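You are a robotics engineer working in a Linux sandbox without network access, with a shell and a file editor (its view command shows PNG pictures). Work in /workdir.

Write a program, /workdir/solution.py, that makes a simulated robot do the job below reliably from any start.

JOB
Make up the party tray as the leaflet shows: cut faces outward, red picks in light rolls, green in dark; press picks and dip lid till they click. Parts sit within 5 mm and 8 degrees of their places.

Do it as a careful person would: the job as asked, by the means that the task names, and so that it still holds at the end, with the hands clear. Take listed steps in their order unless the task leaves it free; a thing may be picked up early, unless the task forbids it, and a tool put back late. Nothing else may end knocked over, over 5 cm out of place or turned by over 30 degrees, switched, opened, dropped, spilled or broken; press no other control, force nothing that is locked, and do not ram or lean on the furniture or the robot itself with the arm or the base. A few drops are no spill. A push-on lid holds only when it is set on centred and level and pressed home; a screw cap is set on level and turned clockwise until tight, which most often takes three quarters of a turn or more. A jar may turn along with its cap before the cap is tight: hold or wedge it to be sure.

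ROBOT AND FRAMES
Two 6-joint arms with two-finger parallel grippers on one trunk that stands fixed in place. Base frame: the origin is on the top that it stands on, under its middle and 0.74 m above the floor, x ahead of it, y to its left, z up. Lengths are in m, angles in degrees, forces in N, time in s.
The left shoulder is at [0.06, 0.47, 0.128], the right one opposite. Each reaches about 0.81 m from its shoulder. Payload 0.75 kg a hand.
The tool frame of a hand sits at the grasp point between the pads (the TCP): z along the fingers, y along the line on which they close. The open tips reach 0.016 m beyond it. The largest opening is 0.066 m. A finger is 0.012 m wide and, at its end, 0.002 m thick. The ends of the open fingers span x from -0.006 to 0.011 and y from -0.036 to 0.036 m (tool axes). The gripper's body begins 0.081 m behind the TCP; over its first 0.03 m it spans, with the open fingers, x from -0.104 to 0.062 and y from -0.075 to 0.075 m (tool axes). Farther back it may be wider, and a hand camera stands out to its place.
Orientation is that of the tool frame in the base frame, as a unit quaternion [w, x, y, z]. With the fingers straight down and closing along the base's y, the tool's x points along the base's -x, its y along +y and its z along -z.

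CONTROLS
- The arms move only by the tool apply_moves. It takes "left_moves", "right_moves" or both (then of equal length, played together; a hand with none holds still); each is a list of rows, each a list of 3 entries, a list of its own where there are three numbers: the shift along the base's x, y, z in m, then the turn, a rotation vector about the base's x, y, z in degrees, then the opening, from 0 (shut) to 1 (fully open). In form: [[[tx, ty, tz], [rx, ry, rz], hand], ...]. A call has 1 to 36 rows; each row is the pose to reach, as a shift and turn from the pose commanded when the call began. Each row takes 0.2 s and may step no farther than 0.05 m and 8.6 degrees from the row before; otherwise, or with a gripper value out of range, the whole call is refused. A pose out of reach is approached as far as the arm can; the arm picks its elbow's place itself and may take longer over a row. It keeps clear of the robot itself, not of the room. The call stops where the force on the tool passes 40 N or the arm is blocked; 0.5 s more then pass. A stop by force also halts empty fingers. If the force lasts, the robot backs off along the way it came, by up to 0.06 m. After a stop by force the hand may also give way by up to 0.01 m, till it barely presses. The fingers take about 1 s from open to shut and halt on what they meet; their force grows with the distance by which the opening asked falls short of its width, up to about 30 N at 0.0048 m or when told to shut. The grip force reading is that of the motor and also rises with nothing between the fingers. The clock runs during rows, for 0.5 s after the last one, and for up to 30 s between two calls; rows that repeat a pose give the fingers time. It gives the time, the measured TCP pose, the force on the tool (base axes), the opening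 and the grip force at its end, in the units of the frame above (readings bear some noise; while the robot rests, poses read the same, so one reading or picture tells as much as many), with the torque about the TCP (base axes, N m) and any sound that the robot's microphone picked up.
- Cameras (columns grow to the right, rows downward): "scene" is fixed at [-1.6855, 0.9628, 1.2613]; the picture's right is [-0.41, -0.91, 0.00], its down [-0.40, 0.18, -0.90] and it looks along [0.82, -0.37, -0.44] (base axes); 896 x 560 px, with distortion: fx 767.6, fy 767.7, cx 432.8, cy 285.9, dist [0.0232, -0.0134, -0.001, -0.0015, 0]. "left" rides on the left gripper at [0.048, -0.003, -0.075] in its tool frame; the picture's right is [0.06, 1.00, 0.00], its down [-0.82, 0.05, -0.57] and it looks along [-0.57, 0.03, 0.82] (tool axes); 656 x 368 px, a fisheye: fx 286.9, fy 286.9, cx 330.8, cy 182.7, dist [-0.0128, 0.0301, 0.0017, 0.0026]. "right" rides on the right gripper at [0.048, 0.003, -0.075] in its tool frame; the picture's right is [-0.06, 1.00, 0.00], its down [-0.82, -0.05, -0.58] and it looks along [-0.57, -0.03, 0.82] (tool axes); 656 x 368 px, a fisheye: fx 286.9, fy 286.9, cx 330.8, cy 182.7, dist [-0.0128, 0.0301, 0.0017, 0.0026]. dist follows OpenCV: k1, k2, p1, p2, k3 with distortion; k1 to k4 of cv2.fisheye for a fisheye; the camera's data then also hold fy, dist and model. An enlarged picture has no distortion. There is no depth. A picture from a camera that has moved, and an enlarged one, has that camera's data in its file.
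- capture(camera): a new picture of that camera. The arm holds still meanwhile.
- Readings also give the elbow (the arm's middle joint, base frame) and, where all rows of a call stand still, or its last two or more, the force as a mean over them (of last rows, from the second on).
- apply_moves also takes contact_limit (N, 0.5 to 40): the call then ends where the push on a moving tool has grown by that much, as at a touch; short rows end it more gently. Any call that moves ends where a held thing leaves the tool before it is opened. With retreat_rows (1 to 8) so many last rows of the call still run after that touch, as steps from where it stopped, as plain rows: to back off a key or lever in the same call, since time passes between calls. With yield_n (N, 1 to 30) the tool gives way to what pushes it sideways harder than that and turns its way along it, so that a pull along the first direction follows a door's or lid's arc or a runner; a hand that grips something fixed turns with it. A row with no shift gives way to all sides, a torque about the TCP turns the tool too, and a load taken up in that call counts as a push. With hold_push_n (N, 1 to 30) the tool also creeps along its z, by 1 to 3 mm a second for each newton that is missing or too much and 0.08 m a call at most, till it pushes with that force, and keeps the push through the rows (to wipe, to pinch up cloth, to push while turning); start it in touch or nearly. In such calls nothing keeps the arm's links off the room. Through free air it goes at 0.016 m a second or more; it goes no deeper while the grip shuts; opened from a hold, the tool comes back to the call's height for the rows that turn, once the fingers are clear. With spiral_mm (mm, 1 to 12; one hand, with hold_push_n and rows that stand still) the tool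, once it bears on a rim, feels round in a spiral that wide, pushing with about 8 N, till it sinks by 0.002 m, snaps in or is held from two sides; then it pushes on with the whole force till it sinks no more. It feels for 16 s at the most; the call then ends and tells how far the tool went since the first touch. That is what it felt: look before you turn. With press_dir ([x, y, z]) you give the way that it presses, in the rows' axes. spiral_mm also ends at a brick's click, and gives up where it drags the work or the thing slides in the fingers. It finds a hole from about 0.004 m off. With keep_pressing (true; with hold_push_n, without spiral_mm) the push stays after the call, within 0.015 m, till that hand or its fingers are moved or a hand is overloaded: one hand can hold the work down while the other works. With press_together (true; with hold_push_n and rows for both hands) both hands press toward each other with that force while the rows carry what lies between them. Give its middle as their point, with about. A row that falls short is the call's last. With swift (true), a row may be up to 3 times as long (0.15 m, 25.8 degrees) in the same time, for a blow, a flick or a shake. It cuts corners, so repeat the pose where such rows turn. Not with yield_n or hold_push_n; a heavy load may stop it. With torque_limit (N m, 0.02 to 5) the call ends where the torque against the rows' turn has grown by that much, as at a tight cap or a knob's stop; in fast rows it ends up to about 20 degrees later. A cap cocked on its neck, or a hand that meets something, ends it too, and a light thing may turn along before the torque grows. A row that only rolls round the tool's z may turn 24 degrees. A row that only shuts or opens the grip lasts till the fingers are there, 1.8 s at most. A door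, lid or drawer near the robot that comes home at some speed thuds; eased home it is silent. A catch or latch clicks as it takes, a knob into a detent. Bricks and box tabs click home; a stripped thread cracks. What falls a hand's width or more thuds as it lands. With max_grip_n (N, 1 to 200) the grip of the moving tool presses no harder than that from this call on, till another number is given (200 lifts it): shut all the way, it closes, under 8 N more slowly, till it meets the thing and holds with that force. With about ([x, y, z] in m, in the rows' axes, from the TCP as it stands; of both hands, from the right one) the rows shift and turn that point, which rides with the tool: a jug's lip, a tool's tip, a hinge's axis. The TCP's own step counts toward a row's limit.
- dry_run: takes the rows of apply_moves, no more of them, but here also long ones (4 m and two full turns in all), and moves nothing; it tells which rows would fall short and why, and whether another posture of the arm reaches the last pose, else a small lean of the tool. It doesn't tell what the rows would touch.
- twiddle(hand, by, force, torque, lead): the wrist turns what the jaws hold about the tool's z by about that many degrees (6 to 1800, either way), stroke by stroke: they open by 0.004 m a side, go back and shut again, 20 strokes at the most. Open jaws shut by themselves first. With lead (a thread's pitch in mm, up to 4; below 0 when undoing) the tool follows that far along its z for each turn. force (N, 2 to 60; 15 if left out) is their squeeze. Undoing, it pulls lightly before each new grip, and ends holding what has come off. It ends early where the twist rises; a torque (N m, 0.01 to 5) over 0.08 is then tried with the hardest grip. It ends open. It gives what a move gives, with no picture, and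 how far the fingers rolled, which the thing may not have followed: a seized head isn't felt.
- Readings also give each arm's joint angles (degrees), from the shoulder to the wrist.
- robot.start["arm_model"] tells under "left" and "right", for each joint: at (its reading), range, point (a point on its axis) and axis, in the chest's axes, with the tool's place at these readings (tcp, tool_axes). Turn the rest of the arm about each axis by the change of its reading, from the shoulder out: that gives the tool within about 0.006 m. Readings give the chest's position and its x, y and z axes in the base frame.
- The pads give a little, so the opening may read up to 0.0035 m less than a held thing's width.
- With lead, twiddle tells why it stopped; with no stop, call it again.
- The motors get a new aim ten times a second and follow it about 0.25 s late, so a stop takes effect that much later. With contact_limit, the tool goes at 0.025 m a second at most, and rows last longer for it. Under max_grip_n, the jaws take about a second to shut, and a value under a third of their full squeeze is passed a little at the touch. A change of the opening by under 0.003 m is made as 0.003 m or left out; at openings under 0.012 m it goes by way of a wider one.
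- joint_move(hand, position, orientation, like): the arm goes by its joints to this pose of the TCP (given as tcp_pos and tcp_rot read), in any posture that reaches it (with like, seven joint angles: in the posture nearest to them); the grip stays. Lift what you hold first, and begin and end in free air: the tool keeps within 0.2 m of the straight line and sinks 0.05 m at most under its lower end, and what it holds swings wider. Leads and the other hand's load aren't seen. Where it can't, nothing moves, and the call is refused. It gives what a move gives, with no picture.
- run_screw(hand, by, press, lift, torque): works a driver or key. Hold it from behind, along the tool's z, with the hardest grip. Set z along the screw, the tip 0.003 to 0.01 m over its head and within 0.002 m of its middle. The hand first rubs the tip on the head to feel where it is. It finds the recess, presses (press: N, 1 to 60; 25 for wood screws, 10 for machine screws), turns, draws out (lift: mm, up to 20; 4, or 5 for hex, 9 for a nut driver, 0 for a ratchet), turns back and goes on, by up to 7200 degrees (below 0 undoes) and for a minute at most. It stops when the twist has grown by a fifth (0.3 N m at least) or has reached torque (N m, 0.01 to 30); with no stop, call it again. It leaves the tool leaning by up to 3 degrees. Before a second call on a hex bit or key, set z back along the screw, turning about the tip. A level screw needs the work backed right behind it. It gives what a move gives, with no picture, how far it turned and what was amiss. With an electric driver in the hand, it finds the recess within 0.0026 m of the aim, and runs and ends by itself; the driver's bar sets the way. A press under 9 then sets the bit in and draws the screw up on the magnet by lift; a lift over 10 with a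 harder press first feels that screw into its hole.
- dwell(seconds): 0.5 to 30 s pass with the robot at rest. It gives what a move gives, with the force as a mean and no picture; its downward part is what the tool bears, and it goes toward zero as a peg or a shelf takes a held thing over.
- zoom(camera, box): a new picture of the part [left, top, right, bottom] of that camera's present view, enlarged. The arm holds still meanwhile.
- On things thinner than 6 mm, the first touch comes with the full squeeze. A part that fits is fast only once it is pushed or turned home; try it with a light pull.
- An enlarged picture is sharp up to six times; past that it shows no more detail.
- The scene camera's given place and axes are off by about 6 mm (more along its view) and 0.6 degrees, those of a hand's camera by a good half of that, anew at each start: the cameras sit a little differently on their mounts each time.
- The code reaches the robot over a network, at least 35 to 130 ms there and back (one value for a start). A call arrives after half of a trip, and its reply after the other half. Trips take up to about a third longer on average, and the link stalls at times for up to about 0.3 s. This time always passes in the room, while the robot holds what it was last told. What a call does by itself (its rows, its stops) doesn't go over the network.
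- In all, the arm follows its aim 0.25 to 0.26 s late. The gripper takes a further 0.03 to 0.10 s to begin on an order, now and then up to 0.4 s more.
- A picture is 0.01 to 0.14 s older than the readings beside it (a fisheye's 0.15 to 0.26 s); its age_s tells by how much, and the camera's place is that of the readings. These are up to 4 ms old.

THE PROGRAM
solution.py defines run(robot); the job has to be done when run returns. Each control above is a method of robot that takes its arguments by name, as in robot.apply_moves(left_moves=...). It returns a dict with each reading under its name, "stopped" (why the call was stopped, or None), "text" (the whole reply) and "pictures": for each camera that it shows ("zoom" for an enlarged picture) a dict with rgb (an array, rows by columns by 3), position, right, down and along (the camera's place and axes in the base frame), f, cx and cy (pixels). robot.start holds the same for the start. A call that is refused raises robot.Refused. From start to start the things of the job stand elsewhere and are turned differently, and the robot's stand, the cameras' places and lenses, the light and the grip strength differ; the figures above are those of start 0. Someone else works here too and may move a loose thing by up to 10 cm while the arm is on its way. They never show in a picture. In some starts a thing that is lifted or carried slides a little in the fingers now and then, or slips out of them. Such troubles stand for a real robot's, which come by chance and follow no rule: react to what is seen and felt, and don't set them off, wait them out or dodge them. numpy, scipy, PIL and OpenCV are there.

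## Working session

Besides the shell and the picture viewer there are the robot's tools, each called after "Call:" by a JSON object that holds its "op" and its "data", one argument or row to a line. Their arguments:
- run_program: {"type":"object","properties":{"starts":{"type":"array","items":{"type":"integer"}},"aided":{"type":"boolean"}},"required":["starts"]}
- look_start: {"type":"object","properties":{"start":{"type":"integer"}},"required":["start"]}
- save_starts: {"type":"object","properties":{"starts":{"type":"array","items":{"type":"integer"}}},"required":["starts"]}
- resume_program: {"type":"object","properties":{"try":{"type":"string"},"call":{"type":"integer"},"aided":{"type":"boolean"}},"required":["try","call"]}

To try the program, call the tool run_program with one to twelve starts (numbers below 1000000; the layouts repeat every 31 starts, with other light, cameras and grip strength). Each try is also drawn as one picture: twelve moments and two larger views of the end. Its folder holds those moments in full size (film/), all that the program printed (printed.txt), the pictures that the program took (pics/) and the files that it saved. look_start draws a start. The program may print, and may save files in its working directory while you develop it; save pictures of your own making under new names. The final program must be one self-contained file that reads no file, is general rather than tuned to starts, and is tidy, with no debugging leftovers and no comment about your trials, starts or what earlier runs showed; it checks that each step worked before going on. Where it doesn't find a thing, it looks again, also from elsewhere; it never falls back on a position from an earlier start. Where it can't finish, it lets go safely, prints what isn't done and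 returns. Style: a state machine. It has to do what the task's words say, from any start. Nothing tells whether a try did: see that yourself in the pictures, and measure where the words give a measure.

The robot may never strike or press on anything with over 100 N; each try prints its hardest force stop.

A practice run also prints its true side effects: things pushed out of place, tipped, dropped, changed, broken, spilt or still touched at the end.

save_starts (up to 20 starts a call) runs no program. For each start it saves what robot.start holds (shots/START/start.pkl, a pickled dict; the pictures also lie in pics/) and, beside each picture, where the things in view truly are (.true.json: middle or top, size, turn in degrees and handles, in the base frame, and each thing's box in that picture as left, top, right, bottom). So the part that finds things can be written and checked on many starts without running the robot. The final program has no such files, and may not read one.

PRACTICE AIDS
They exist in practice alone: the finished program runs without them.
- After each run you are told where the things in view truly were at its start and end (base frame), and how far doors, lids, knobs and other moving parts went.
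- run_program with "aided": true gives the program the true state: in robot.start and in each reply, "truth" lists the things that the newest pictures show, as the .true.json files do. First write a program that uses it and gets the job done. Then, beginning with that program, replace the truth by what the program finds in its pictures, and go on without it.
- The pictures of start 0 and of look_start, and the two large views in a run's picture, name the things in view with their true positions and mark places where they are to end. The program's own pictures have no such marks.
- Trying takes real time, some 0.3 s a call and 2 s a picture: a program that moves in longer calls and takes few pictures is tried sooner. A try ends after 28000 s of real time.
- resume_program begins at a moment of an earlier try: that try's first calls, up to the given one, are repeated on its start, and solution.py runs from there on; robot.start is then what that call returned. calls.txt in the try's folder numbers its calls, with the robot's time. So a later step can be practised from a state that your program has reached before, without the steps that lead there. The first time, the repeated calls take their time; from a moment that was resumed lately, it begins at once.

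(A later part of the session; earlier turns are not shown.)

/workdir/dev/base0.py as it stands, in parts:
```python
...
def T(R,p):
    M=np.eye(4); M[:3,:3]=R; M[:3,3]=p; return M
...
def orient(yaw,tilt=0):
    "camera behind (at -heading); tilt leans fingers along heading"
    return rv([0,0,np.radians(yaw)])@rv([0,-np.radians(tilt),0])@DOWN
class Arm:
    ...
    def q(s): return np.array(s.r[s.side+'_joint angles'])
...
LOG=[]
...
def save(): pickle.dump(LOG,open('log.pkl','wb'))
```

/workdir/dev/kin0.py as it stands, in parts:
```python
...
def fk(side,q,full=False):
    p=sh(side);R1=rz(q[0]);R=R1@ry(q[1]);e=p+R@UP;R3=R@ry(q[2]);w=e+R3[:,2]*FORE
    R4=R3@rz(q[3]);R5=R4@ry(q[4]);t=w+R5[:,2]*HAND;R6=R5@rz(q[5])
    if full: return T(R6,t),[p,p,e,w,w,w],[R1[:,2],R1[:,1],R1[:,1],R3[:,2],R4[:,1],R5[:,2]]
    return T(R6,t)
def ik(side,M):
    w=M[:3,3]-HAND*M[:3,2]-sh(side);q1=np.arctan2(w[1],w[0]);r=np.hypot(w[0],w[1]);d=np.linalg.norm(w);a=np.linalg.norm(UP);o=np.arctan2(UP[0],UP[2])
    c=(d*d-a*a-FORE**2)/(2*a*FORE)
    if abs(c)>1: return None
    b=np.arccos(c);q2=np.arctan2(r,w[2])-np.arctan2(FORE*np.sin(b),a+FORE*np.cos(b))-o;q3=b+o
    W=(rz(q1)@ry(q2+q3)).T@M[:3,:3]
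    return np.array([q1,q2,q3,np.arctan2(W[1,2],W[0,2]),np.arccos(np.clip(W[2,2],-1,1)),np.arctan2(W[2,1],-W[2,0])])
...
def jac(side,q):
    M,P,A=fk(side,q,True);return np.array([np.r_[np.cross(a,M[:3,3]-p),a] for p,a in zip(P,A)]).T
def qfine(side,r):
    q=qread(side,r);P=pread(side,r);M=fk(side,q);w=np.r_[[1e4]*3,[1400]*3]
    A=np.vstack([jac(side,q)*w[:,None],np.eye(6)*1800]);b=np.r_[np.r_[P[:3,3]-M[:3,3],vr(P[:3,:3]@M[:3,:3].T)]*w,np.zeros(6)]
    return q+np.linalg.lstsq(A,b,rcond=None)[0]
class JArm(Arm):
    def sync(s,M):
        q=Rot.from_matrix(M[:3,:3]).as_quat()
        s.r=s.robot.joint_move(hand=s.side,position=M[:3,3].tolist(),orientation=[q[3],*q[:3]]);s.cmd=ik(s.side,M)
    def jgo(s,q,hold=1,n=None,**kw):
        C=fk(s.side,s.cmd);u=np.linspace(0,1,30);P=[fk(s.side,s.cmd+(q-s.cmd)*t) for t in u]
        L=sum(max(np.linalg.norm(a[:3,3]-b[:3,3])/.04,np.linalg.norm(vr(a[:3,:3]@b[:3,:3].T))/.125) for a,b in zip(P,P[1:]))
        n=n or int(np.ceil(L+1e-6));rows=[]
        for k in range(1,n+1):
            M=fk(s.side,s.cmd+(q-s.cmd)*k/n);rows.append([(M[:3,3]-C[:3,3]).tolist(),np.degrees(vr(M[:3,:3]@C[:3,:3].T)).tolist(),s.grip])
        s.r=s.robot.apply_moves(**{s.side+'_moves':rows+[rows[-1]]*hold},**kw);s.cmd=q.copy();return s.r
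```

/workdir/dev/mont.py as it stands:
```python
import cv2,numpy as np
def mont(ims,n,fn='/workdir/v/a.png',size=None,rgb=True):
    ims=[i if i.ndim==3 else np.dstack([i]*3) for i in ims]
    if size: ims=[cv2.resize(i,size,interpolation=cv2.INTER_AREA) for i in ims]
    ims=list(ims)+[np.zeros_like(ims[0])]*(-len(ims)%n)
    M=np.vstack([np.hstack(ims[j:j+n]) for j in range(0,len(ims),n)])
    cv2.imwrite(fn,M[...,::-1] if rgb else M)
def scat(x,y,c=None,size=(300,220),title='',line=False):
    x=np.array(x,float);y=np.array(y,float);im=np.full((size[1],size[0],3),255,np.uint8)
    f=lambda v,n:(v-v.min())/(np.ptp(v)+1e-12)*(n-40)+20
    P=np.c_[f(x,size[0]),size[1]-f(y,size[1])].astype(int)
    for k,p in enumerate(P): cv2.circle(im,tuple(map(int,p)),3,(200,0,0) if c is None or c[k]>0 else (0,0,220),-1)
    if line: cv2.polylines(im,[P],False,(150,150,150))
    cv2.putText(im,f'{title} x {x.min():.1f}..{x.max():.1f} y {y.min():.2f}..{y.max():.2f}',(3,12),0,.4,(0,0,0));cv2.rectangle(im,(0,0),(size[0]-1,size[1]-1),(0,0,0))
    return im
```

```bash
cd /workdir/dev; python3 - <<'E'
exec(open('common.py').read())
from mont import scat
L=pickle.load(open('../runs/008_start5/log.pkl','rb'))
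ims=[]
for side in('left','right'):
  for ci in range(4):
    S=[l for l in L if l['side']==side and l['ci']==ci]
    c=np.degrees([l['cmd'] for l in S]);q=np.degrees([l['q'] for l in S]);tau=np.array([jac(side,l['q']).T@l['F'] for l in S])
    ims+=[scat((c[1:14]-q[:13])[:,j],(q[1:14]-q[:13])[:,j],title=f'j{j+1}',size=(300,180)) for j in range(6)]
    print(side,ci,'lead min',(c-q).min(0).round(2),'max',(c-q).max(0).round(2),'K',np.array([np.polyfit((c-q)[:,j],tau[:,j],1)[0] for j in range(6)]).round(2),'zero',np.array([np.roots(np.polyfit((c-q)[:,j],tau[:,j],1))[0] for j in range(6)]).round(2))
    if ci==1: print(np.c_[c-q,np.r_[[[0]*6],np.diff(q,axis=0)]][14:].round(2))
mont(ims,6)
E
```

```text
left 0 lead min [-0.1  -1.35 -1.   -0.35 -0.52 -0.3 ] max [ 0.52 -0.   -0.14  0.3   0.43  0.57] K [-0.28 -0.72 -1.65 -0.2  -0.73 -0.01] zero [ 0.23 -0.37 -0.62 -0.15 -0.34 -1.27]
left 1 lead min [-0.4  -1.79 -1.26 -0.34 -0.41 -0.62] max [ 0.05  0.11 -0.2   0.28  0.35  0.16] K [-0.37 -0.85 -2.58 -0.27  0.57 -0.01] zero [ 0.02 -0.59 -0.58  0.06 -0.07 -0.5 ]
[[ 0.02 -1.79 -0.84 -0.17  0.07  0.06 -2.08 -0.08 -0.21 -0.7   0.07  0.01]
 [ 0.03 -1.78 -0.83 -0.17  0.07  0.06 -0.   -0.01 -0.01 -0.    0.   -0.  ]
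 [ 0.03 -1.78 -0.83 -0.17  0.07  0.06  0.    0.    0.    0.    0.    0.  ]
 [ 0.03 -1.77 -0.83 -0.17  0.07  0.06  0.   -0.01 -0.   -0.    0.   -0.  ]
 [-0.11 -0.17 -0.86  0.28  0.14  0.09  0.01  0.18 -0.02  0.48 -0.71 -0.01]
 [-0.1  -0.17 -0.88  0.23  0.22  0.1  -0.02 -0.    0.02  0.05 -0.08 -0.01]
 [-0.1  -0.17 -0.88  0.23  0.22  0.1   0.    0.    0.    0.    0.    0.  ]
 [-0.1  -0.17 -0.88  0.23  0.22  0.1   0.    0.    0.    0.    0.    0.  ]]
left 2 lead min [-0.32 -2.31 -1.06 -0.52 -0.7  -0.48] max [ 0.37 -0.11  0.49  0.4   0.37  0.44] K [-0.54 -1.   -1.11 -0.06 -1.53  0.03] zero [ 0.16 -0.9  -0.36  0.1  -0.14 -0.  ]
left 3 lead min [-0.54 -0.53 -1.   -0.37 -0.84 -0.54] max [ 0.27  0.7  -0.12  0.36  0.54  0.24] K [ 0.04 -0.2  -2.91 -0.19 -0.5   0.02] zero [ 0.05  0.06 -0.61  0.05 -0.4  -0.34]
right 0 lead min [-0.56 -1.32 -1.58 -0.26 -0.34 -0.61] max [ 0.37 -0.01  0.06  0.45  0.66  0.28] K [-0.22 -0.93 -1.38 -0.04 -0.41 -0.02] zero [ 0.   -0.51 -0.93  0.14 -0.12 -0.52]
right 1 lead min [-0.18 -1.81 -1.51 -0.14 -0.37 -0.34] max [ 0.22  0.31 -0.13  0.14  0.76  0.34] K [ 0.06 -0.53 -1.7  -0.63  0.82 -0.02] zero [ 1.2  -0.23 -0.97 -0.04  0.37  0.16]
[[ 0.19 -1.03 -1.4   0.04  0.57  0.33  0.22 -0.01 -0.06 -0.05  0.81  1.32]
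 [ 0.22 -1.04 -1.18  0.07  0.19  0.34 -0.03  0.02 -0.22 -0.03  0.37 -0.01]
 [ 0.22 -1.04 -1.18  0.07  0.19  0.34  0.    0.    0.    0.    0.    0.  ]
 [ 0.22 -1.04 -1.18  0.07  0.19  0.34  0.    0.    0.    0.    0.    0.  ]
 [ 0.09 -1.77 -0.8  -0.09 -0.37 -0.25  0.75 -0.   -0.26 -0.02 -0.55 -0.11]
 [ 0.08 -1.77 -0.82 -0.13 -0.07 -0.07  0.01  0.    0.03  0.04 -0.29 -0.18]
 [ 0.08 -1.77 -0.82 -0.13 -0.07 -0.07  0.    0.    0.    0.    0.    0.  ]
 [ 0.08 -1.77 -0.82 -0.13 -0.07 -0.07  0.    0.    0.    0.    0.    0.  ]]
right 2 lead min [-0.22 -2.61 -1.65 -0.28 -1.23 -0.34] max [ 0.31 -0.71  0.71  0.42  0.54  0.45] K [ 0.24 -0.61  0.29  0.01 -0.99  0.03] zero [ 0.24 -0.33 -2.85  0.78  0.09 -0.1 ]
right 3 lead min [-0.46 -0.7  -1.21 -0.15 -0.6  -0.62] max [0.25 0.18 0.25 0.34 0.48 0.41] K [-0.22  0.44 -2.05 -0.38  0.07  0.  ] zero [-0.31 -0.5  -0.61  0.09  0.43 -1.31]
```

View /workdir/v/a.png

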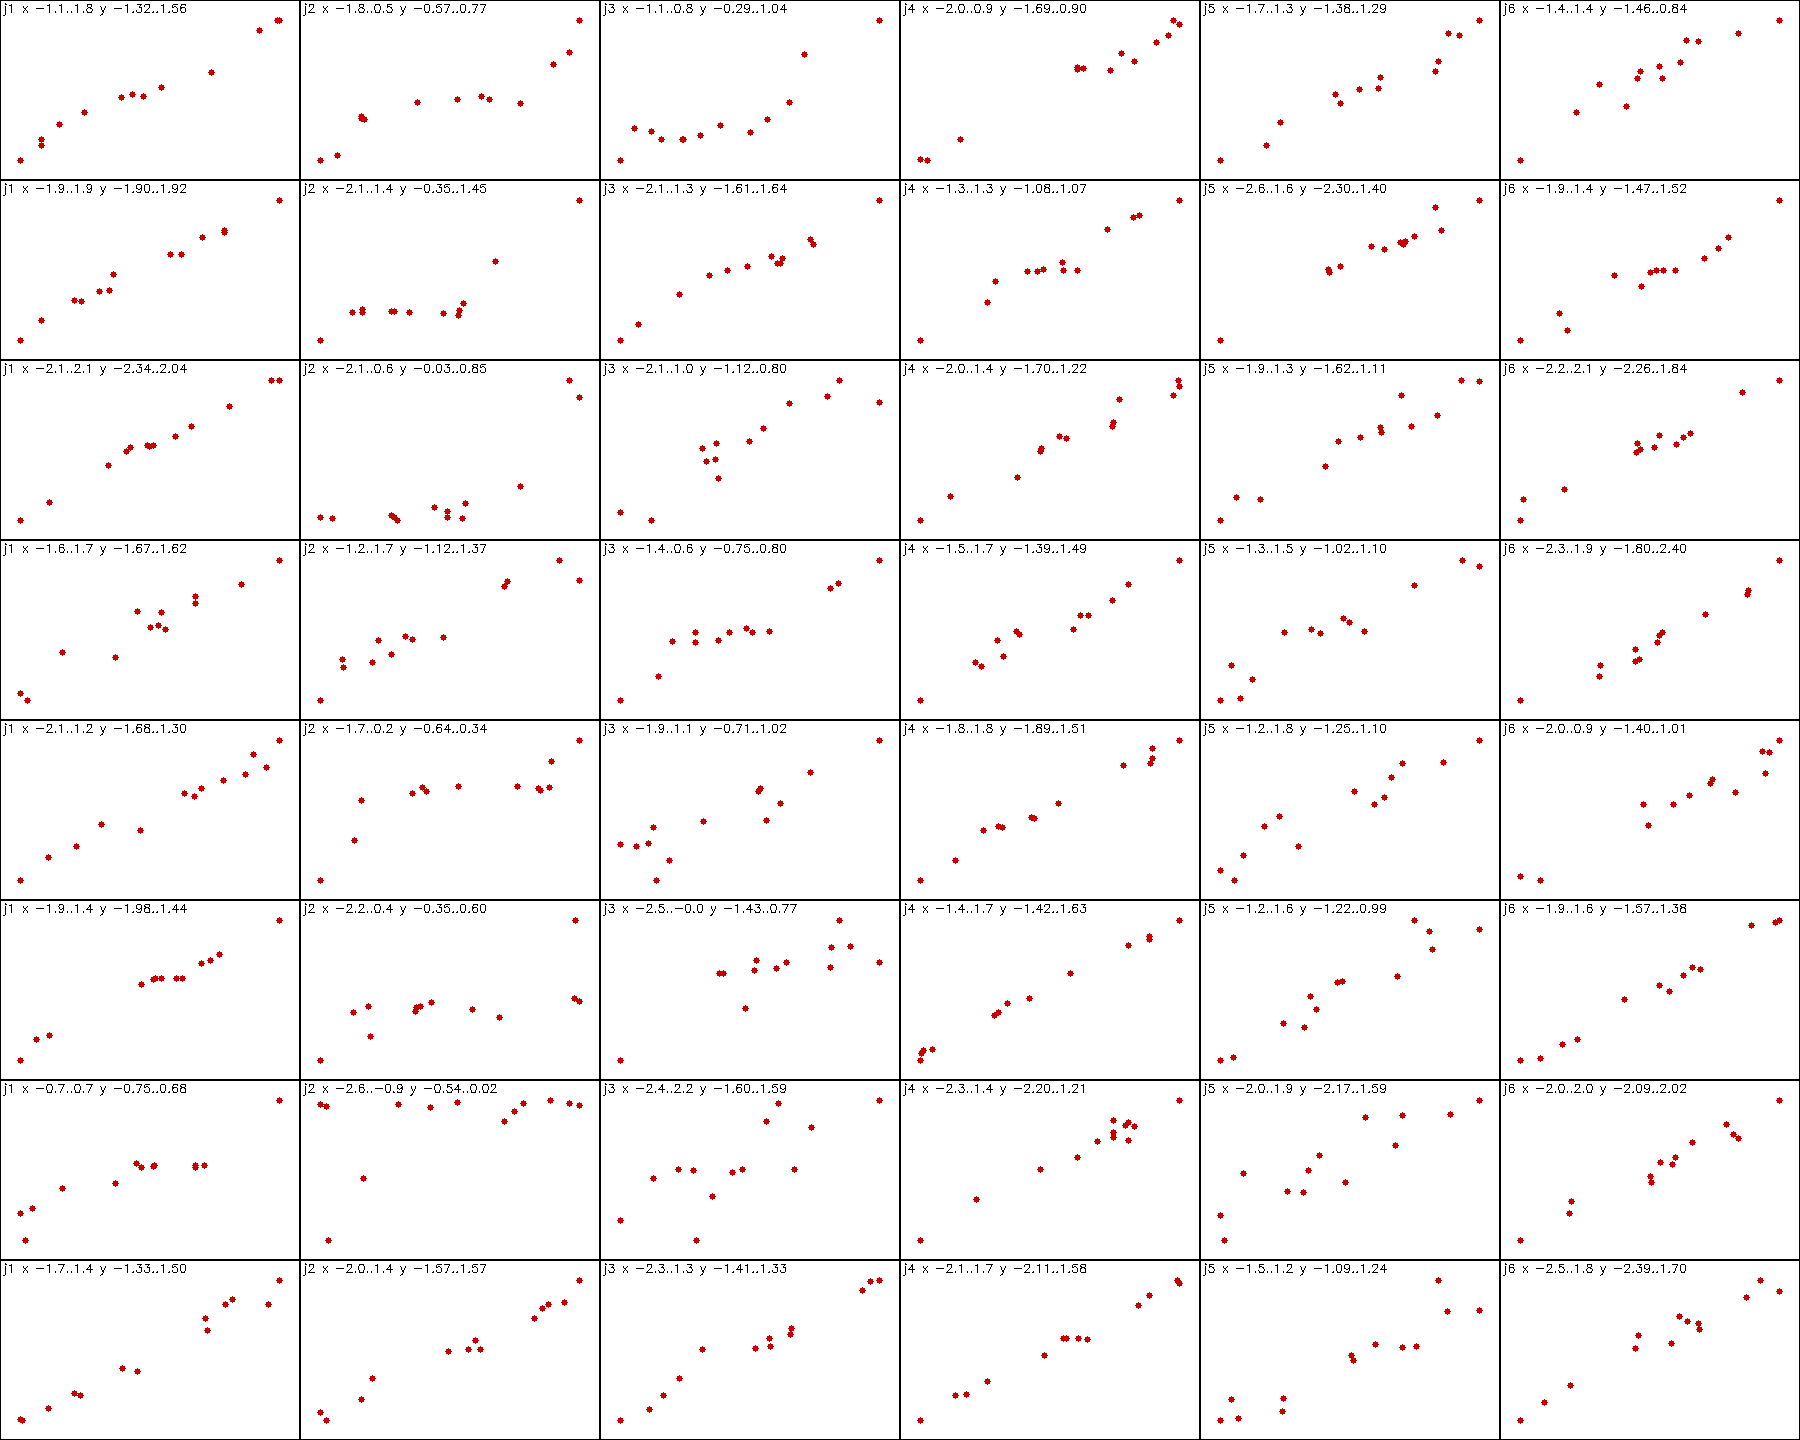

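```bash
cd /workdir; cat > dev/e5.py <<'E'
def run(robot):
    rng=np.random.default_rng(1)
    for side,s in(('left',1),('right',-1)):
        A=JArm(robot,side)
        A.sync(T(orient(-40*s),[.33,.25*s,.22]))
        for ci,(p,yaw,tilt) in enumerate([([.33,.25,.2],-40,0),([.36,.06,.15],-100,0),([.42,-.03,.16],-55,35),([.5,.25,.15],20,20),([.22,.42,.17],-20,0),([.3,.3,.17],60,0)]):
            q=ik(side,T(orient(yaw*s,tilt),np.array(p)*[1,s,1]))
            A.jgo(q);sg=np.ones(6)
            for k in range(10):
                sg=np.where(rng.uniform(size=6)<.6,-sg,sg);d=A.cmd-q;sg=np.where(abs(d)>np.radians([1,1.5,1.5,2,2,2]),-np.sign(d),sg)
                q0=qfine(side,A.r)
                A.jgo(A.cmd+sg*np.radians([1,2.5,2,1.5,1.5,1.5])*rng.uniform(.8,1.2,6),hold=1,n=6)
                LOG.append(dict(side=side,ci=ci,k=k,cmd=A.cmd,q0=q0,q=qfine(side,A.r),F=np.r_[A.r[side+'_force'],A.r[side+'_wrist_torque']],t=A.r['clock'],st=A.r['stopped']))
    save()
E
cat dev/base0.py dev/kin0.py dev/e5.py > solution.py
```

```text
(no output)
```

Call:
{"op": "run_program", "data": {
  "starts": [5,36]
}}

```text
start 5: the program ran to its end; ended at 272 s after 134 calls; force stops 0; side effects: none; picture: runs/009_start5/film.png
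truly, at the start (base frame, m): party platter middle [0.39, -0.01, 0.008], turned -90.0 degrees; ham hoagie portion middle [0.437, 0.224, 0.038], turned -37.0 degrees; turkey hoagie portion middle [0.446, 0.496, 0.033], turned -70.0 degrees; ham hoagie portion middle [0.478, 0.379, 0.038], turned 158.0 degrees; turkey hoagie portion middle [0.193, 0.259, 0.038], turned -177.0 degrees; ham hoagie portion middle [0.262, 0.49, 0.032], turned 96.0 degrees; turkey hoagie portion middle [0.277, 0.319, 0.038], turned 0.0 degrees; honey mustard dip middle [0.57, -0.352, 0.02], turned 75.0 degrees; bead pick middle [0.471, -0.225, 0.046], turned -88.0 degrees; bead pick middle [0.473, -0.267, 0.046], turned -88.0 degrees; bead pick middle [0.476, -0.351, 0.046], turned -88.0 degrees; bead pick middle [0.475, -0.309, 0.046], turned -88.0 degrees; bead pick middle [0.478, -0.393, 0.046], turned -88.0 degrees; bead pick middle [0.48, -0.435, 0.046], turned -88.0 degrees; dip lid middle [0.276, -0.442, 0.015], turned -69.0 degrees; cutting board middle [0.36, -0.334, 0.016], turned -88.0 degrees
truly, at the end (base frame, m): party platter middle [0.39, -0.01, 0.008], turned -90.0 degrees; ham hoagie portion middle [0.437, 0.224, 0.038], turned -37.0 degrees; turkey hoagie portion middle [0.446, 0.496, 0.033], turned -70.0 degrees; ham hoagie portion middle [0.478, 0.379, 0.038], turned 158.0 degrees; turkey hoagie portion middle [0.193, 0.259, 0.038], turned -177.0 degrees; ham hoagie portion middle [0.262, 0.49, 0.032], turned 96.0 degrees; turkey hoagie portion middle [0.277, 0.319, 0.038], turned 0.0 degrees; honey mustard dip middle [0.57, -0.352, 0.02], turned 75.0 degrees; bead pick middle [0.471, -0.225, 0.046], turned -88.0 degrees; bead pick middle [0.473, -0.267,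 0.046], turned -88.0 degrees; bead pick middle [0.476, -0.351, 0.046], turned -88.0 degrees; bead pick middle [0.475, -0.309, 0.046], turned -88.0 degrees; bead pick middle [0.48, -0.435, 0.046], turned -88.0 degrees; dip lid middle [0.276, -0.442, 0.015], turned -69.0 degrees; cutting board middle [0.343, 0.326, 0.005], turned -88.0 degrees; cutting board middle [0.36, -0.334, 0.016], turned -88.0 degrees

start 36: the program ran to its end; ended at 275 s after 134 calls; force stops 0; side effects: none; picture: runs/009_start36/film.png
truly, at the start (base frame, m): party platter middle [0.39, -0.01, 0.008], turned -90.0 degrees; ham hoagie portion middle [0.437, 0.224, 0.038], turned -37.0 degrees; turkey hoagie portion middle [0.446, 0.496, 0.033], turned -70.0 degrees; ham hoagie portion middle [0.478, 0.379, 0.038], turned 158.0 degrees; turkey hoagie portion middle [0.193, 0.259, 0.038], turned -177.0 degrees; ham hoagie portion middle [0.262, 0.49, 0.032], turned 96.0 degrees; turkey hoagie portion middle [0.277, 0.319, 0.038], turned 0.0 degrees; honey mustard dip middle [0.57, -0.352, 0.02], turned 75.0 degrees; bead pick middle [0.471, -0.225, 0.046], turned -88.0 degrees; bead pick middle [0.473, -0.267, 0.046], turned -88.0 degrees; bead pick middle [0.476, -0.351, 0.046], turned -88.0 degrees; bead pick middle [0.475, -0.309, 0.046], turned -88.0 degrees; bead pick middle [0.478, -0.393, 0.046], turned -88.0 degrees; bead pick middle [0.48, -0.435, 0.046], turned -88.0 degrees; dip lid middle [0.276, -0.442, 0.015], turned -69.0 degrees; cutting board middle [0.343, 0.326, 0.005], turned -88.0 degrees
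truly, at the end (base frame, m): party platter middle [0.39, -0.01, 0.008], turned -90.0 degrees; ham hoagie portion middle [0.437, 0.224, 0.038], turned -37.0 degrees; turkey hoagie portion middle [0.446, 0.496, 0.033], turned -70.0 degrees; ham hoagie portion middle [0.478, 0.379, 0.038], turned 158.0 degrees; turkey hoagie portion middle [0.193, 0.259, 0.038], turned -177.0 degrees; ham hoagie portion middle [0.262, 0.49, 0.032], turned 96.0 degrees; turkey hoagie portion middle [0.277, 0.319, 0.038], turned 0.0 degrees; honey mustard dip middle [0.57, -0.352, 0.02], turned 75.0 degrees; bead pick middle [0.471, -0.225, 0.046], turned -88.0 degrees; bead pick middle [0.473, -0.267, 0.046], turned -88.0 degrees; bead pick middle [0.475, -0.309, 0.046], turned -88.0 degrees; bead pick middle [0.478, -0.393, 0.046], turned -88.0 degrees; bead pick middle [0.48, -0.435, 0.046], turned -88.0 degrees; dip lid middle [0.276, -0.442, 0.015], turned -69.0 degrees; cutting board middle [0.343, 0.326, 0.005], turned -88.0 degrees; cutting board middle [0.36, -0.334, 0.016], turned -88.0 degrees
```

```bash
cd /workdir/dev; cat >> kin0.py <<'E'
def grav(side,q):
    M,P,A=fk(side,q,True);ms=[(0.8,(P[0]+P[2])/2,1),(0.6,(P[2]+P[3])/2,3),(0.9,P[3]+.09*M[:3,2]-.01*M[:3,0],5)]
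    return np.array([sum(m*A[j]@np.cross(c-P[j],[0,0,-9.81]) for m,c,k in ms if j<=k) for j in range(6)])
E
python3 - <<'E'
exec(open('common.py').read())
from mont import scat
ims=[]
for run in('009_start5','009_start36'):
  L=pickle.load(open(f'../runs/{run}/log.pkl','rb'))
  for side in('left','right'):
    S=[l for l in L if l['side']==side]
    ld=np.degrees([l['cmd']-l['q'] for l in S]);mv=np.degrees([l['q']-l['q0'] for l in S]);G=np.array([grav(side,l['q']) for l in S]);sg=np.sign(mv);tau=np.array([jac(side,l['q']).T@l['F'] for l in S])
    o=''
    for j in range(6):
        A=np.c_[np.ones(len(S)),sg[:,j],G[:,j],sg[:,j]*abs(G[:,j])][:,:4 if j in(1,2) else 2];k=abs(mv[:,j])>.15
        x=np.linalg.lstsq(A[k],ld[k,j],rcond=None)[0];o+=f' j{j+1} {x.round(2)} sd {np.std(A[k]@x-ld[k,j]):.2f} tau {np.mean(tau[:,j]*sg[:,j]):.2f}'
        ims.append(scat(np.arange(len(S)),ld[:,j],sg[:,j],title=f'j{j+1}'))
    print(run,side,o)
mont(ims,6)
E
```

```text
009_start5 left  j1 [-0.04  0.1 ] sd 0.13 tau -0.08 j2 [-0.11  0.21 -0.14  0.08] sd 0.14 tau -0.31 j3 [ 1.03  2.59 -0.41 -0.64] sd 0.21 tau -1.01 j4 [0.01 0.19] sd 0.15 tau -0.05 j5 [-0.04  0.22] sd 0.22 tau 0.08 j6 [-0.05  0.17] sd 0.19 tau -0.01
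009_start5 right  j1 [-0.04  0.17] sd 0.13 tau -0.06 j2 [-0.06  0.12 -0.16  0.11] sd 0.16 tau -0.44 j3 [-1.72  1.06  0.39 -0.19] sd 0.24 tau -1.10 j4 [0.03 0.1 ] sd 0.14 tau -0.04 j5 [-0.19  0.15] sd 0.23 tau 0.07 j6 [-0.03  0.13] sd 0.20 tau -0.01
009_start36 left  j1 [-0.06  0.11] sd 0.10 tau -0.06 j2 [ 0.01  0.21 -0.16  0.08] sd 0.10 tau -0.30 j3 [-0.4   1.06 -0.02 -0.2 ] sd 0.17 tau -0.94 j4 [0.04 0.15] sd 0.15 tau -0.06 j5 [-0.01  0.19] sd 0.20 tau 0.05 j6 [-0.11  0.17] sd 0.17 tau -0.00
009_start36 right  j1 [-0.    0.15] sd 0.10 tau -0.11 j2 [-0.07  0.26 -0.16  0.08] sd 0.10 tau -0.42 j3 [-1.41  0.73  0.3  -0.1 ] sd 0.18 tau -1.02 j4 [-0.    0.12] sd 0.16 tau -0.04 j5 [-0.13  0.14] sd 0.20 tau 0.02 j6 [0.04 0.12] sd 0.17 tau -0.00
```

View /workdir/v/a.png

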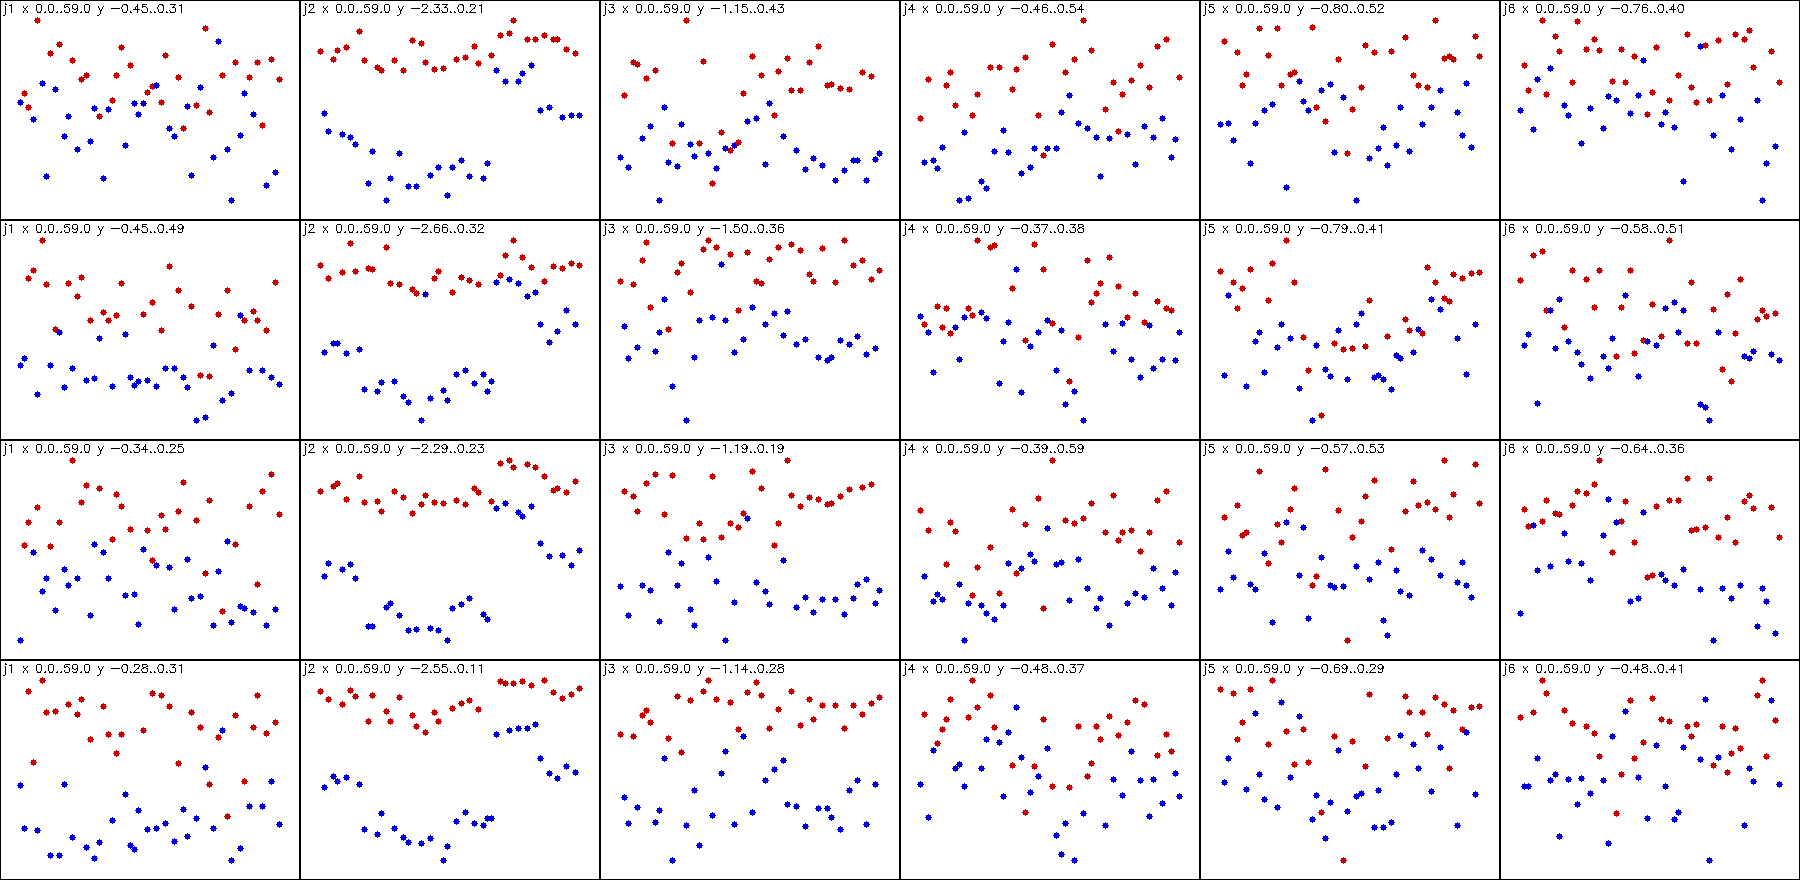

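```bash
mkdir -p /workdir/src; cd /workdir
cat > src/10_geometry.py <<'E'
import time

import cv2
import numpy as np
from scipy.optimize import least_squares
from scipy.spatial.transform import Rotation

MM = 1e-3
DEG = np.pi / 180
UP = np.array([0.0, 0.0, 1.0])


class Trouble(Exception):
    """A step did not work out; the text says what was seen or felt."""


# ---------------------------------------------------------------- geometry

def rx(a):
    c, s = np.cos(a), np.sin(a)
    return np.array([[1, 0, 0], [0, c, -s], [0, s, c]])


def ry(a):
    c, s = np.cos(a), np.sin(a)
    return np.array([[c, 0, s], [0, 1, 0], [-s, 0, c]])


def rz(a):
    c, s = np.cos(a), np.sin(a)
    return np.array([[c, -s, 0], [s, c, 0], [0, 0, 1]])


def rot(vector):
    return cv2.Rodrigues(np.array(vector, float))[0]


def rotvec(matrix):
    return Rotation.from_matrix(matrix).as_rotvec()


def norm(v, axis=None):
    return np.linalg.norm(v, axis=axis)


def unit(v):
    v = np.asarray(v, float)
    return v / (np.linalg.norm(v, axis=-1, keepdims=True) + 1e-12)


def wrap(angle, period=2 * np.pi):
    return (angle + period / 2) % period - period / 2


def frame(rotation=None, position=(0, 0, 0)):
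    pose = np.eye(4)
    if rotation is not None:
        pose[:3, :3] = rotation
    pose[:3, 3] = position
    return pose


def inv(pose):
    return frame(pose[:3, :3].T, -pose[:3, :3].T @ pose[:3, 3])


def apply(pose, points):
    return np.asarray(points, float) @ pose[:3, :3].T + pose[:3, 3]


def shifted(pose, shift):
    return frame(pose[:3, :3], pose[:3, 3] + shift)


def nudged(pose, step):
    """The pose shifted by step[:3] and turned about its own origin by step[3:]."""
    return frame(rot(step[3:6]) @ pose[:3, :3], pose[:3, 3] + step[:3])


def between(a, b):
    """The step that nudges pose a into pose b."""
    return np.r_[b[:3, 3] - a[:3, 3], rotvec(b[:3, :3] @ a[:3, :3].T)]


def heading(v):
    return np.arctan2(v[1], v[0])


def tilt_of(pose):
    return np.arccos(np.clip(pose[2, 2], -1, 1))


def downward(yaw, lean=0.0):
    """Fingers down, camera facing along yaw, fingertips swung that way by lean."""
    return rz(yaw) @ ry(np.pi - lean)


E
cat > src/20_kinematics.py <<'E'
# -------------------------------------------------------------- kinematics

class Linkage:
    """Six joints: waist, shoulder, elbow, forearm roll, wrist pitch, wrist roll."""

    LOW = np.array([-150, -60, 27, -100, 18, -166]) * DEG
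    HIGH = np.array([150, 64, 165, 100, 119, 166]) * DEG

    def __init__(self, start, side):
        model = start["arm_model"][side]
        point = np.array(model["point"])
        self.signs = np.array([-1, 1, 1, -1, 1, -1]) if side == "left" else np.ones(6)
        q = self.angles(model["at"])
        self.shoulder = point[1] + np.array(start["chest position"])
        self.upper = (rz(q[0]) @ ry(q[1])).T @ (point[3] - point[1]) * [1, 0, 1]
        self.fore = norm(point[5] - point[3])
        self.hand = norm(np.array(model["tcp"]) - point[5])

    def angles(self, reading):
        return np.array(reading)[[0, 1, 3, 4, 5, 6]] * self.signs * DEG

    def chain(self, q):
        """Tool pose, a point on each joint's axis, and the axes."""
        waist = rz(q[0])
        arm = waist @ ry(q[1])
        elbow = self.shoulder + arm @ self.upper
        fore = arm @ ry(q[2])
        wrist = elbow + fore[:, 2] * self.fore
        rolled = fore @ rz(q[3])
        hand = rolled @ ry(q[4])
        pose = frame(hand @ rz(q[5]), wrist + hand[:, 2] * self.hand)
        points = np.array([self.shoulder, self.shoulder, elbow, wrist, wrist, wrist])
        return pose, points, np.array([UP, waist[:, 1], waist[:, 1], fore[:, 2], rolled[:, 1], hand[:, 2]])

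    def forward(self, q):
        return self.chain(q)[0]

    def jacobian(self, q, point=(0, 0, 0)):
        pose, points, axes = self.chain(q)
        return np.vstack([np.cross(axes, apply(pose, point) - points).T, axes.T])

    def inverse(self, pose):
        wrist = pose[:3, 3] - self.hand * pose[:3, 2] - self.shoulder
        upper, crook = norm(self.upper), np.arctan2(self.upper[0], self.upper[2])
        cosine = (wrist @ wrist - upper ** 2 - self.fore ** 2) / (2 * upper * self.fore)
        if abs(cosine) > 1:
            return None
        bend = np.arccos(cosine)
        waist = heading(wrist)
        lift = (np.arctan2(np.hypot(wrist[0], wrist[1]), wrist[2]) - crook
                - np.arctan2(self.fore * np.sin(bend), upper + self.fore * cosine))
        w = (rz(waist) @ ry(lift + bend + crook)).T @ pose[:3, :3]
        return np.array([waist, lift, bend + crook, np.arctan2(w[1, 2], w[0, 2]),
                         np.arccos(np.clip(w[2, 2], -1, 1)), np.arctan2(w[2, 1], -w[2, 0])])

    def load(self, q):
        """Torque of the arm's own weight about each joint (N m)."""
        pose, points, axes = self.chain(q)
        masses = ((0.8, (points[1] + points[2]) / 2, 2), (0.6, (points[2] + points[3]) / 2, 4),
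                  (0.9, apply(pose, [-0.01, 0, -0.11]), 6))
        torque = np.zeros(6)
        for mass, centre, carriers in masses:
            arm = centre - points[:carriers]
            torque[:carriers] += 9.81 * mass * (axes[:carriers, 1] * arm[:, 0] - axes[:carriers, 0] * arm[:, 1])
        return torque

    def sag_and_stick(self, q):
        """How far each motor's aim leads it at rest, and the half width of its dead band."""
        shoulder = self.load(q)[1]
        sag = np.array([0, -0.06 - 0.155 * shoulder, -0.5, 0, -0.08, 0])
        stick = np.array([0.13, 0.2 + 0.085 * abs(shoulder), 0.3, 0.15, 0.17, 0.15])
        return sag * DEG, stick * DEG


E
cat > src/50_arm.py <<'E'
# --------------------------------------------------------------------- arm

class Arm:
    """One arm: poses are true poses, corrected by what the calibration has found."""

    OPEN = 0.066

    def __init__(self, robot, side):
        self.robot, self.side = robot, side
        self.links = Linkage(robot.start, side)
        self.offset = np.zeros(6)
        self.flex = np.zeros(6)
        self.slack = np.zeros(6)
        self.opening = 1.0
        self.read(robot.start)
        self.lens = robot.start["pictures"][side]
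        self.given_mount = inv(self.links.forward(self.q)) @ camera_pose(self.lens)
        self.mount = self.given_mount

    def read(self, reply):
        """Merge the joint and pose readings into fine joint angles."""
        q = self.links.angles(reply[self.side + "_joint angles"])
        w, x, y, z = reply[self.side + "_tcp_rot"]
        pose = frame(Rotation.from_quat([x, y, z, w]).as_matrix(), reply[self.side + "_tcp_pos"])
        weight = np.repeat([1e4, 1400], 3)
        rows = np.vstack([self.links.jacobian(q) * weight[:, None], 1800 * np.eye(6)])
        error = np.r_[between(self.links.forward(q), pose) * weight, np.zeros(6)]
        self.q = q + np.linalg.lstsq(rows, error, rcond=None)[0]
        self.width = reply[self.side + "_gripper_width"]
        self.reply = reply

    def pose_at(self, q):
        return self.links.forward(q + self.offset + self.flex * self.links.load(q))

    @property
    def pose(self):
        return self.pose_at(self.q)

    def solve(self, pose, spare=0.0):
        """Joint readings that put the tool at the pose, or None."""
        q = self.links.inverse(pose)
        if q is None:
            return None
        q = q - self.offset - self.flex * self.links.load(q)
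        inside = np.all(q > Linkage.LOW + spare) and np.all(q < Linkage.HIGH - spare)
        return q if inside else None

    def send(self, aims, start, **options):
        """Play a list of motor aims, given the aim that holds now."""
        origin = self.links.forward(start)
        steps = [between(origin, self.links.forward(aim)) for aim in aims]
        rows = [[step[:3].tolist(), (step[3:] / DEG).tolist(), self.opening] for step in steps]
        self.read(self.robot.apply_moves(**{self.side + "_moves": rows}, **options))
        return self.reply

    def follow(self, path, **options):
        """Run through joint positions, one a row, leading each motor by its sag and friction."""
        before, slack = self.q, self.slack
        start = before + self.links.sag_and_stick(before)[0] + slack
        aims, last = [], before
        for q in path:
            sag, stick = self.links.sag_and_stick(q)
            slack = np.clip(slack + 40 * (q - last), -stick, stick)
            aims.append(q + sag + slack)
            last = q
        self.send(aims + aims[-1:], start, **options)
        moved = self.q - before
        planned = np.abs(last - before) > 0.01 * DEG
        self.slack = np.where(~planned & (np.abs(moved) > 0.1 * DEG), np.sign(moved) * stick, slack)
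        return self.reply

    def rows_between(self, a, b, speed):
        poses = [self.links.forward(a + (b - a) * t) for t in np.linspace(0, 1, 9)]
        steps = np.array([between(p, n) for p, n in zip(poses, poses[1:])])
        return 8 * max(norm(steps[:, :3], axis=1).max() / (0.2 * speed), norm(steps[:, 3:], axis=1).max() / (6 * DEG))

    def swing(self, goal, speed=0.16):
        """Go to joint positions along a straight line in joint space, easing in and out."""
        legs = int(np.ceil(self.rows_between(self.q, goal, speed) / 24 + 1e-6))
        for left in range(legs, 0, -1):
            start, end = self.q, self.q + (goal - self.q) / left
            count = int(np.ceil(self.rows_between(start, end, speed))) + 4
            pace = np.minimum(1, np.minimum(np.arange(1, count + 1), np.arange(count, 0, -1)) / 3)
            if self.follow([start + (end - start) * t for t in np.cumsum(pace) / pace.sum()])["stopped"]:
                raise Trouble(f"{self.side} arm stopped on its way: {self.reply['stopped']}")

    def line(self, goal, speed=0.06, **options):
        """Move the tool in a straight line."""
        start = self.pose
        step = between(start, goal)
        count = int(np.ceil(max(norm(step[:3]) / (0.2 * speed), norm(step[3:]) / (4 * DEG), 2)))
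        count = min(count, 33)
        path = []
        for t in np.r_[np.arange(1, count) / count, 1 - 0.3 / count, 1]:
            pose = nudged(start, step * t)
            q = self.links.inverse(pose)
            if q is None:
                raise Trouble(f"{self.side} arm cannot reach along its line")
            path.append(q - self.offset - self.flex * self.links.load(q))
        return self.follow(path, **options)

    def trim(self, goal, point=(0, 0, 0), within=0.6 * MM, height=1.2 * MM, tries=8):
        """Bring a point of the tool onto its goal, moving the sticky big joints only if need be."""
        for attempt in range(tries + 1):
            pose = self.pose
            error = np.r_[apply(goal, point) - apply(pose, point), between(pose, goal)[3:]]
            if attempt == tries or (norm(error[:2]) < within and abs(error[2]) < height and norm(error[3:]) < 1.2 * DEG):
                return error
            weight = 1 / np.array([within / 2, within / 2, height, 0.7 * DEG, 0.7 * DEG, 0.7 * DEG])
            jacobian = self.links.jacobian(self.q, point) * weight[:, None]
            free = np.ones(6, bool)
            for _ in range(2):
                step = np.zeros(6)
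                rows = np.vstack([jacobian[:, free], np.diag(np.array([0.6, 1.0, 1.0, 0.3, 0.3, 0.3])[free]) / DEG])
                step[free] = np.linalg.lstsq(rows, np.r_[error * weight, np.zeros(free.sum())], rcond=None)[0]
                free = np.abs(step) > np.array([0.06, 0.08, 0.12, 0.04, 0.04, 0.2]) * DEG
            self.follow([self.q + step * t for t in (0.3, 0.6, 0.85, 1)])

    def grip(self, width, force=200):
        """Set the opening; with a force, the jaws halt on what they meet and hold it so hard."""
        self.opening = float(np.clip(width / self.OPEN, 0, 1))
        return self.send([self.q] * 3, self.q, max_grip_n=force)

    def photograph(self, box):
        """An enlarged picture of part of the hand camera's view."""
        time.sleep(0.25)
        data = self.robot.zoom(camera=self.side, box=[int(round(v)) for v in box])["pictures"]["zoom"]
        return Picture(data, self.pose @ self.mount, self.q, self.width)


E
cat > src/30_picture.py <<'E'
# ---------------------------------------------------------------- pictures

def camera_pose(data):
    axes = np.array([data["right"], data["down"], data["along"]], float).T
    return frame(rot(rotvec(axes)), data["position"])


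class Picture:
    """An undistorted picture from a hand camera, with the camera's pose."""

    def __init__(self, data, camera, q, width):
        self.rgb = np.ascontiguousarray(data["rgb"])
        self.f, self.centre = data["f"], np.array([data["cx"], data["cy"]])
        self.camera, self.q, self.width = camera, q, width


E
cat > build.sh <<'E'
#!/bin/bash
cd /workdir
if [ -n "$1" ]; then cat src/[0-9]*.py dev/devhooks.py "$@" > solution.py; else cat src/[0-9]*.py > solution.py; fi
python3 -m py_compile solution.py
E
chmod +x build.sh
cat > dev/devhooks.py <<'E'

import pickle
LOG=[]
_f=None
def P(*a):
    global _f
    _f=_f or open('out.txt','w')
    print(*[np.round(x,4).tolist() if isinstance(x,(np.ndarray,float)) else x for x in a],file=_f,flush=True)
def keep(tag,arm,pic,**kw):
    LOG.append(dict(tag=tag,side=arm.side,pic=dict(rgb=pic.rgb,f=pic.f,cx=pic.centre[0],cy=pic.centre[1]),camera=pic.camera,q=pic.q,width=pic.width,mount=arm.mount,slack=arm.slack.copy(),**kw))
def save(robot=None):
    pickle.dump((LOG,{k:v for k,v in robot.start.items()} if robot else None),open('log.pkl','wb'))
def mmdeg(e): return np.r_[e[:3]/MM,e[3:]/DEG].round(1)
E
cat > dev/e6.py <<'E'
def run(robot):
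    rng=np.random.default_rng(1)
    tr=[t for t in robot.start['truth'] if 'platter' in t['name']][0];c=np.array(tr['centre'])
    L,R=Arm(robot,'left'),Arm(robot,'right')
    home=lambda A,s:A.swing(A.solve(frame(downward(0),[.3,.4*s,.2])))
    home(R,-1)
    for A,s in((L,1),(R,-1)):
        A.grip(.066);home(A,s)
        A.swing(A.solve(frame(downward(-20*s*DEG),[.28,.33*s,.17])))
        for w in(.066,.03,.013,0):
            A.grip(w);keep('fing',A,A.photograph([190,30,470,250]));P('w',A.width,A.reply['clock'])
        A.grip(.066)
        az=heading(c-A.links.shoulder);n=0
        while n<16:
            lean=rng.uniform(0,35);ld=az+rng.uniform(-70,70)*DEG
            if n%4==0: lean=rng.uniform(0,15);ld=rng.uniform(0,7)
            roll=az+rng.uniform(-1,1)*(140 if n>10 else 60)*DEG
            Rm=rot(lean*DEG*np.array([np.sin(ld),-np.cos(ld),0]))@downward(roll)
            a=rng.uniform(0,15)*DEG;b=rng.uniform(-10,10)*DEG;d=rng.uniform(.24,.33)
            M=frame(Rm,c-d*Rm@unit([-np.sin(a),np.sin(b),np.cos(a)])-Rm@np.array([.048,0,-.075]))
            q=A.solve(M)
            if q is None or M[2,3]<.13 or M[0,3]>.46 or M[0,3]<.2 or A.solve(shifted(M,[0,0,-.03])) is None: continue
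            A.swing(q);e0=between(A.pose,M)
            keep('cal',A,A.photograph([150,0,510,200]));n+=1
            M=shifted(M,[0,0,-.02]);A.line(M,.04);e1=between(A.pose,M);t=A.reply['clock'];e2=A.trim(M);t=A.reply['clock']-t
            M=shifted(M,[0,0,-.008]);A.line(M,.015);e3=between(A.pose,M)
            P(mmdeg(e0)[:3],mmdeg(e1)[:3],mmdeg(e2),round(t/1.6),mmdeg(e3)[:3])
        home(A,s)
    L.swing(L.solve(frame(downward(0),[.33,.12,.16])))
    for yaw in(-90,0,90):
        R.swing(R.solve(frame(downward(70*DEG,50*DEG),[.28,-.17,.25])))
        L.swing(L.solve(frame(downward((yaw-20)*DEG),[.33,.12,.16])))
        r=robot.zoom(camera='scene',box=[230,130,530,380])['pictures']['zoom']
        LOG.append(dict(tag='hand',pic=r,pose=L.pose))
    save(robot)
E
./build.sh dev/e6.py
```

```text
(no output)
```

Call:
{"op": "run_program", "data": {
  "starts": [3],
  "aided": true
}}

```text
start 3: the program ran to its end; ended at 541 s after 310 calls; force stops 0; side effects: none; picture: runs/010_start3/film.png
truly, at the start (base frame, m): party platter middle [0.373, 0.026, 0.008], turned -86.0 degrees; ham hoagie portion middle [0.253, 0.515, 0.035], turned -163.0 degrees; turkey hoagie portion middle [0.369, 0.432, 0.038], turned -113.0 degrees; ham hoagie portion middle [0.476, 0.487, 0.038], turned 43.0 degrees; turkey hoagie portion middle [0.517, 0.401, 0.034], turned 131.0 degrees; ham hoagie portion middle [0.143, 0.296, 0.028], turned 74.0 degrees; turkey hoagie portion middle [0.534, 0.313, 0.028], turned -56.0 degrees; honey mustard dip middle [0.211, -0.18, 0.03], turned 39.0 degrees; bead pick middle [0.463, -0.189, 0.046], turned -91.0 degrees; bead pick middle [0.462, -0.231, 0.046], turned -91.0 degrees; bead pick middle [0.461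, -0.315, 0.046], turned -91.0 degrees; bead pick middle [0.462, -0.273, 0.046], turned -91.0 degrees; bead pick middle [0.461, -0.357, 0.046], turned -91.0 degrees; bead pick middle [0.461, -0.399, 0.046], turned -91.0 degrees; dip lid middle [0.248, -0.357, 0.015], turned 59.0 degrees; cutting board middle [0.346, -0.292, 0.016], turned -91.0 degrees
truly, at the end (base frame, m): party platter middle [0.373, 0.026, 0.008], turned -86.0 degrees; ham hoagie portion middle [0.253, 0.515, 0.035], turned -163.0 degrees; turkey hoagie portion middle [0.369, 0.432, 0.038], turned -113.0 degrees; ham hoagie portion middle [0.476, 0.487, 0.038], turned 43.0 degrees; turkey hoagie portion middle [0.517, 0.401, 0.034], turned 131.0 degrees; ham hoagie portion middle [0.143, 0.296, 0.028], turned 74.0 degrees; turkey hoagie portion middle [0.534, 0.313, 0.028], turned -56.0 degrees; honey mustard dip middle [0.211, -0.18, 0.03], turned 39.0 degrees; bead pick middle [0.463, -0.189, 0.046], turned -91.0 degrees; bead pick middle [0.462, -0.231, 0.046], turned -91.0 degrees; bead pick middle [0.461, -0.315, 0.046], turned -91.0 degrees; bead pick middle [0.462, -0.273, 0.046], turned -91.0 degrees; bead pick middle [0.461, -0.399, 0.046], turned -91.0 degrees; dip lid middle [0.248, -0.357, 0.015], turned 59.0 degrees; cutting board middle [0.334, 0.362, 0.005], turned -89.0 degrees; cutting board middle [0.346, -0.292, 0.016], turned -91.0 degrees
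```

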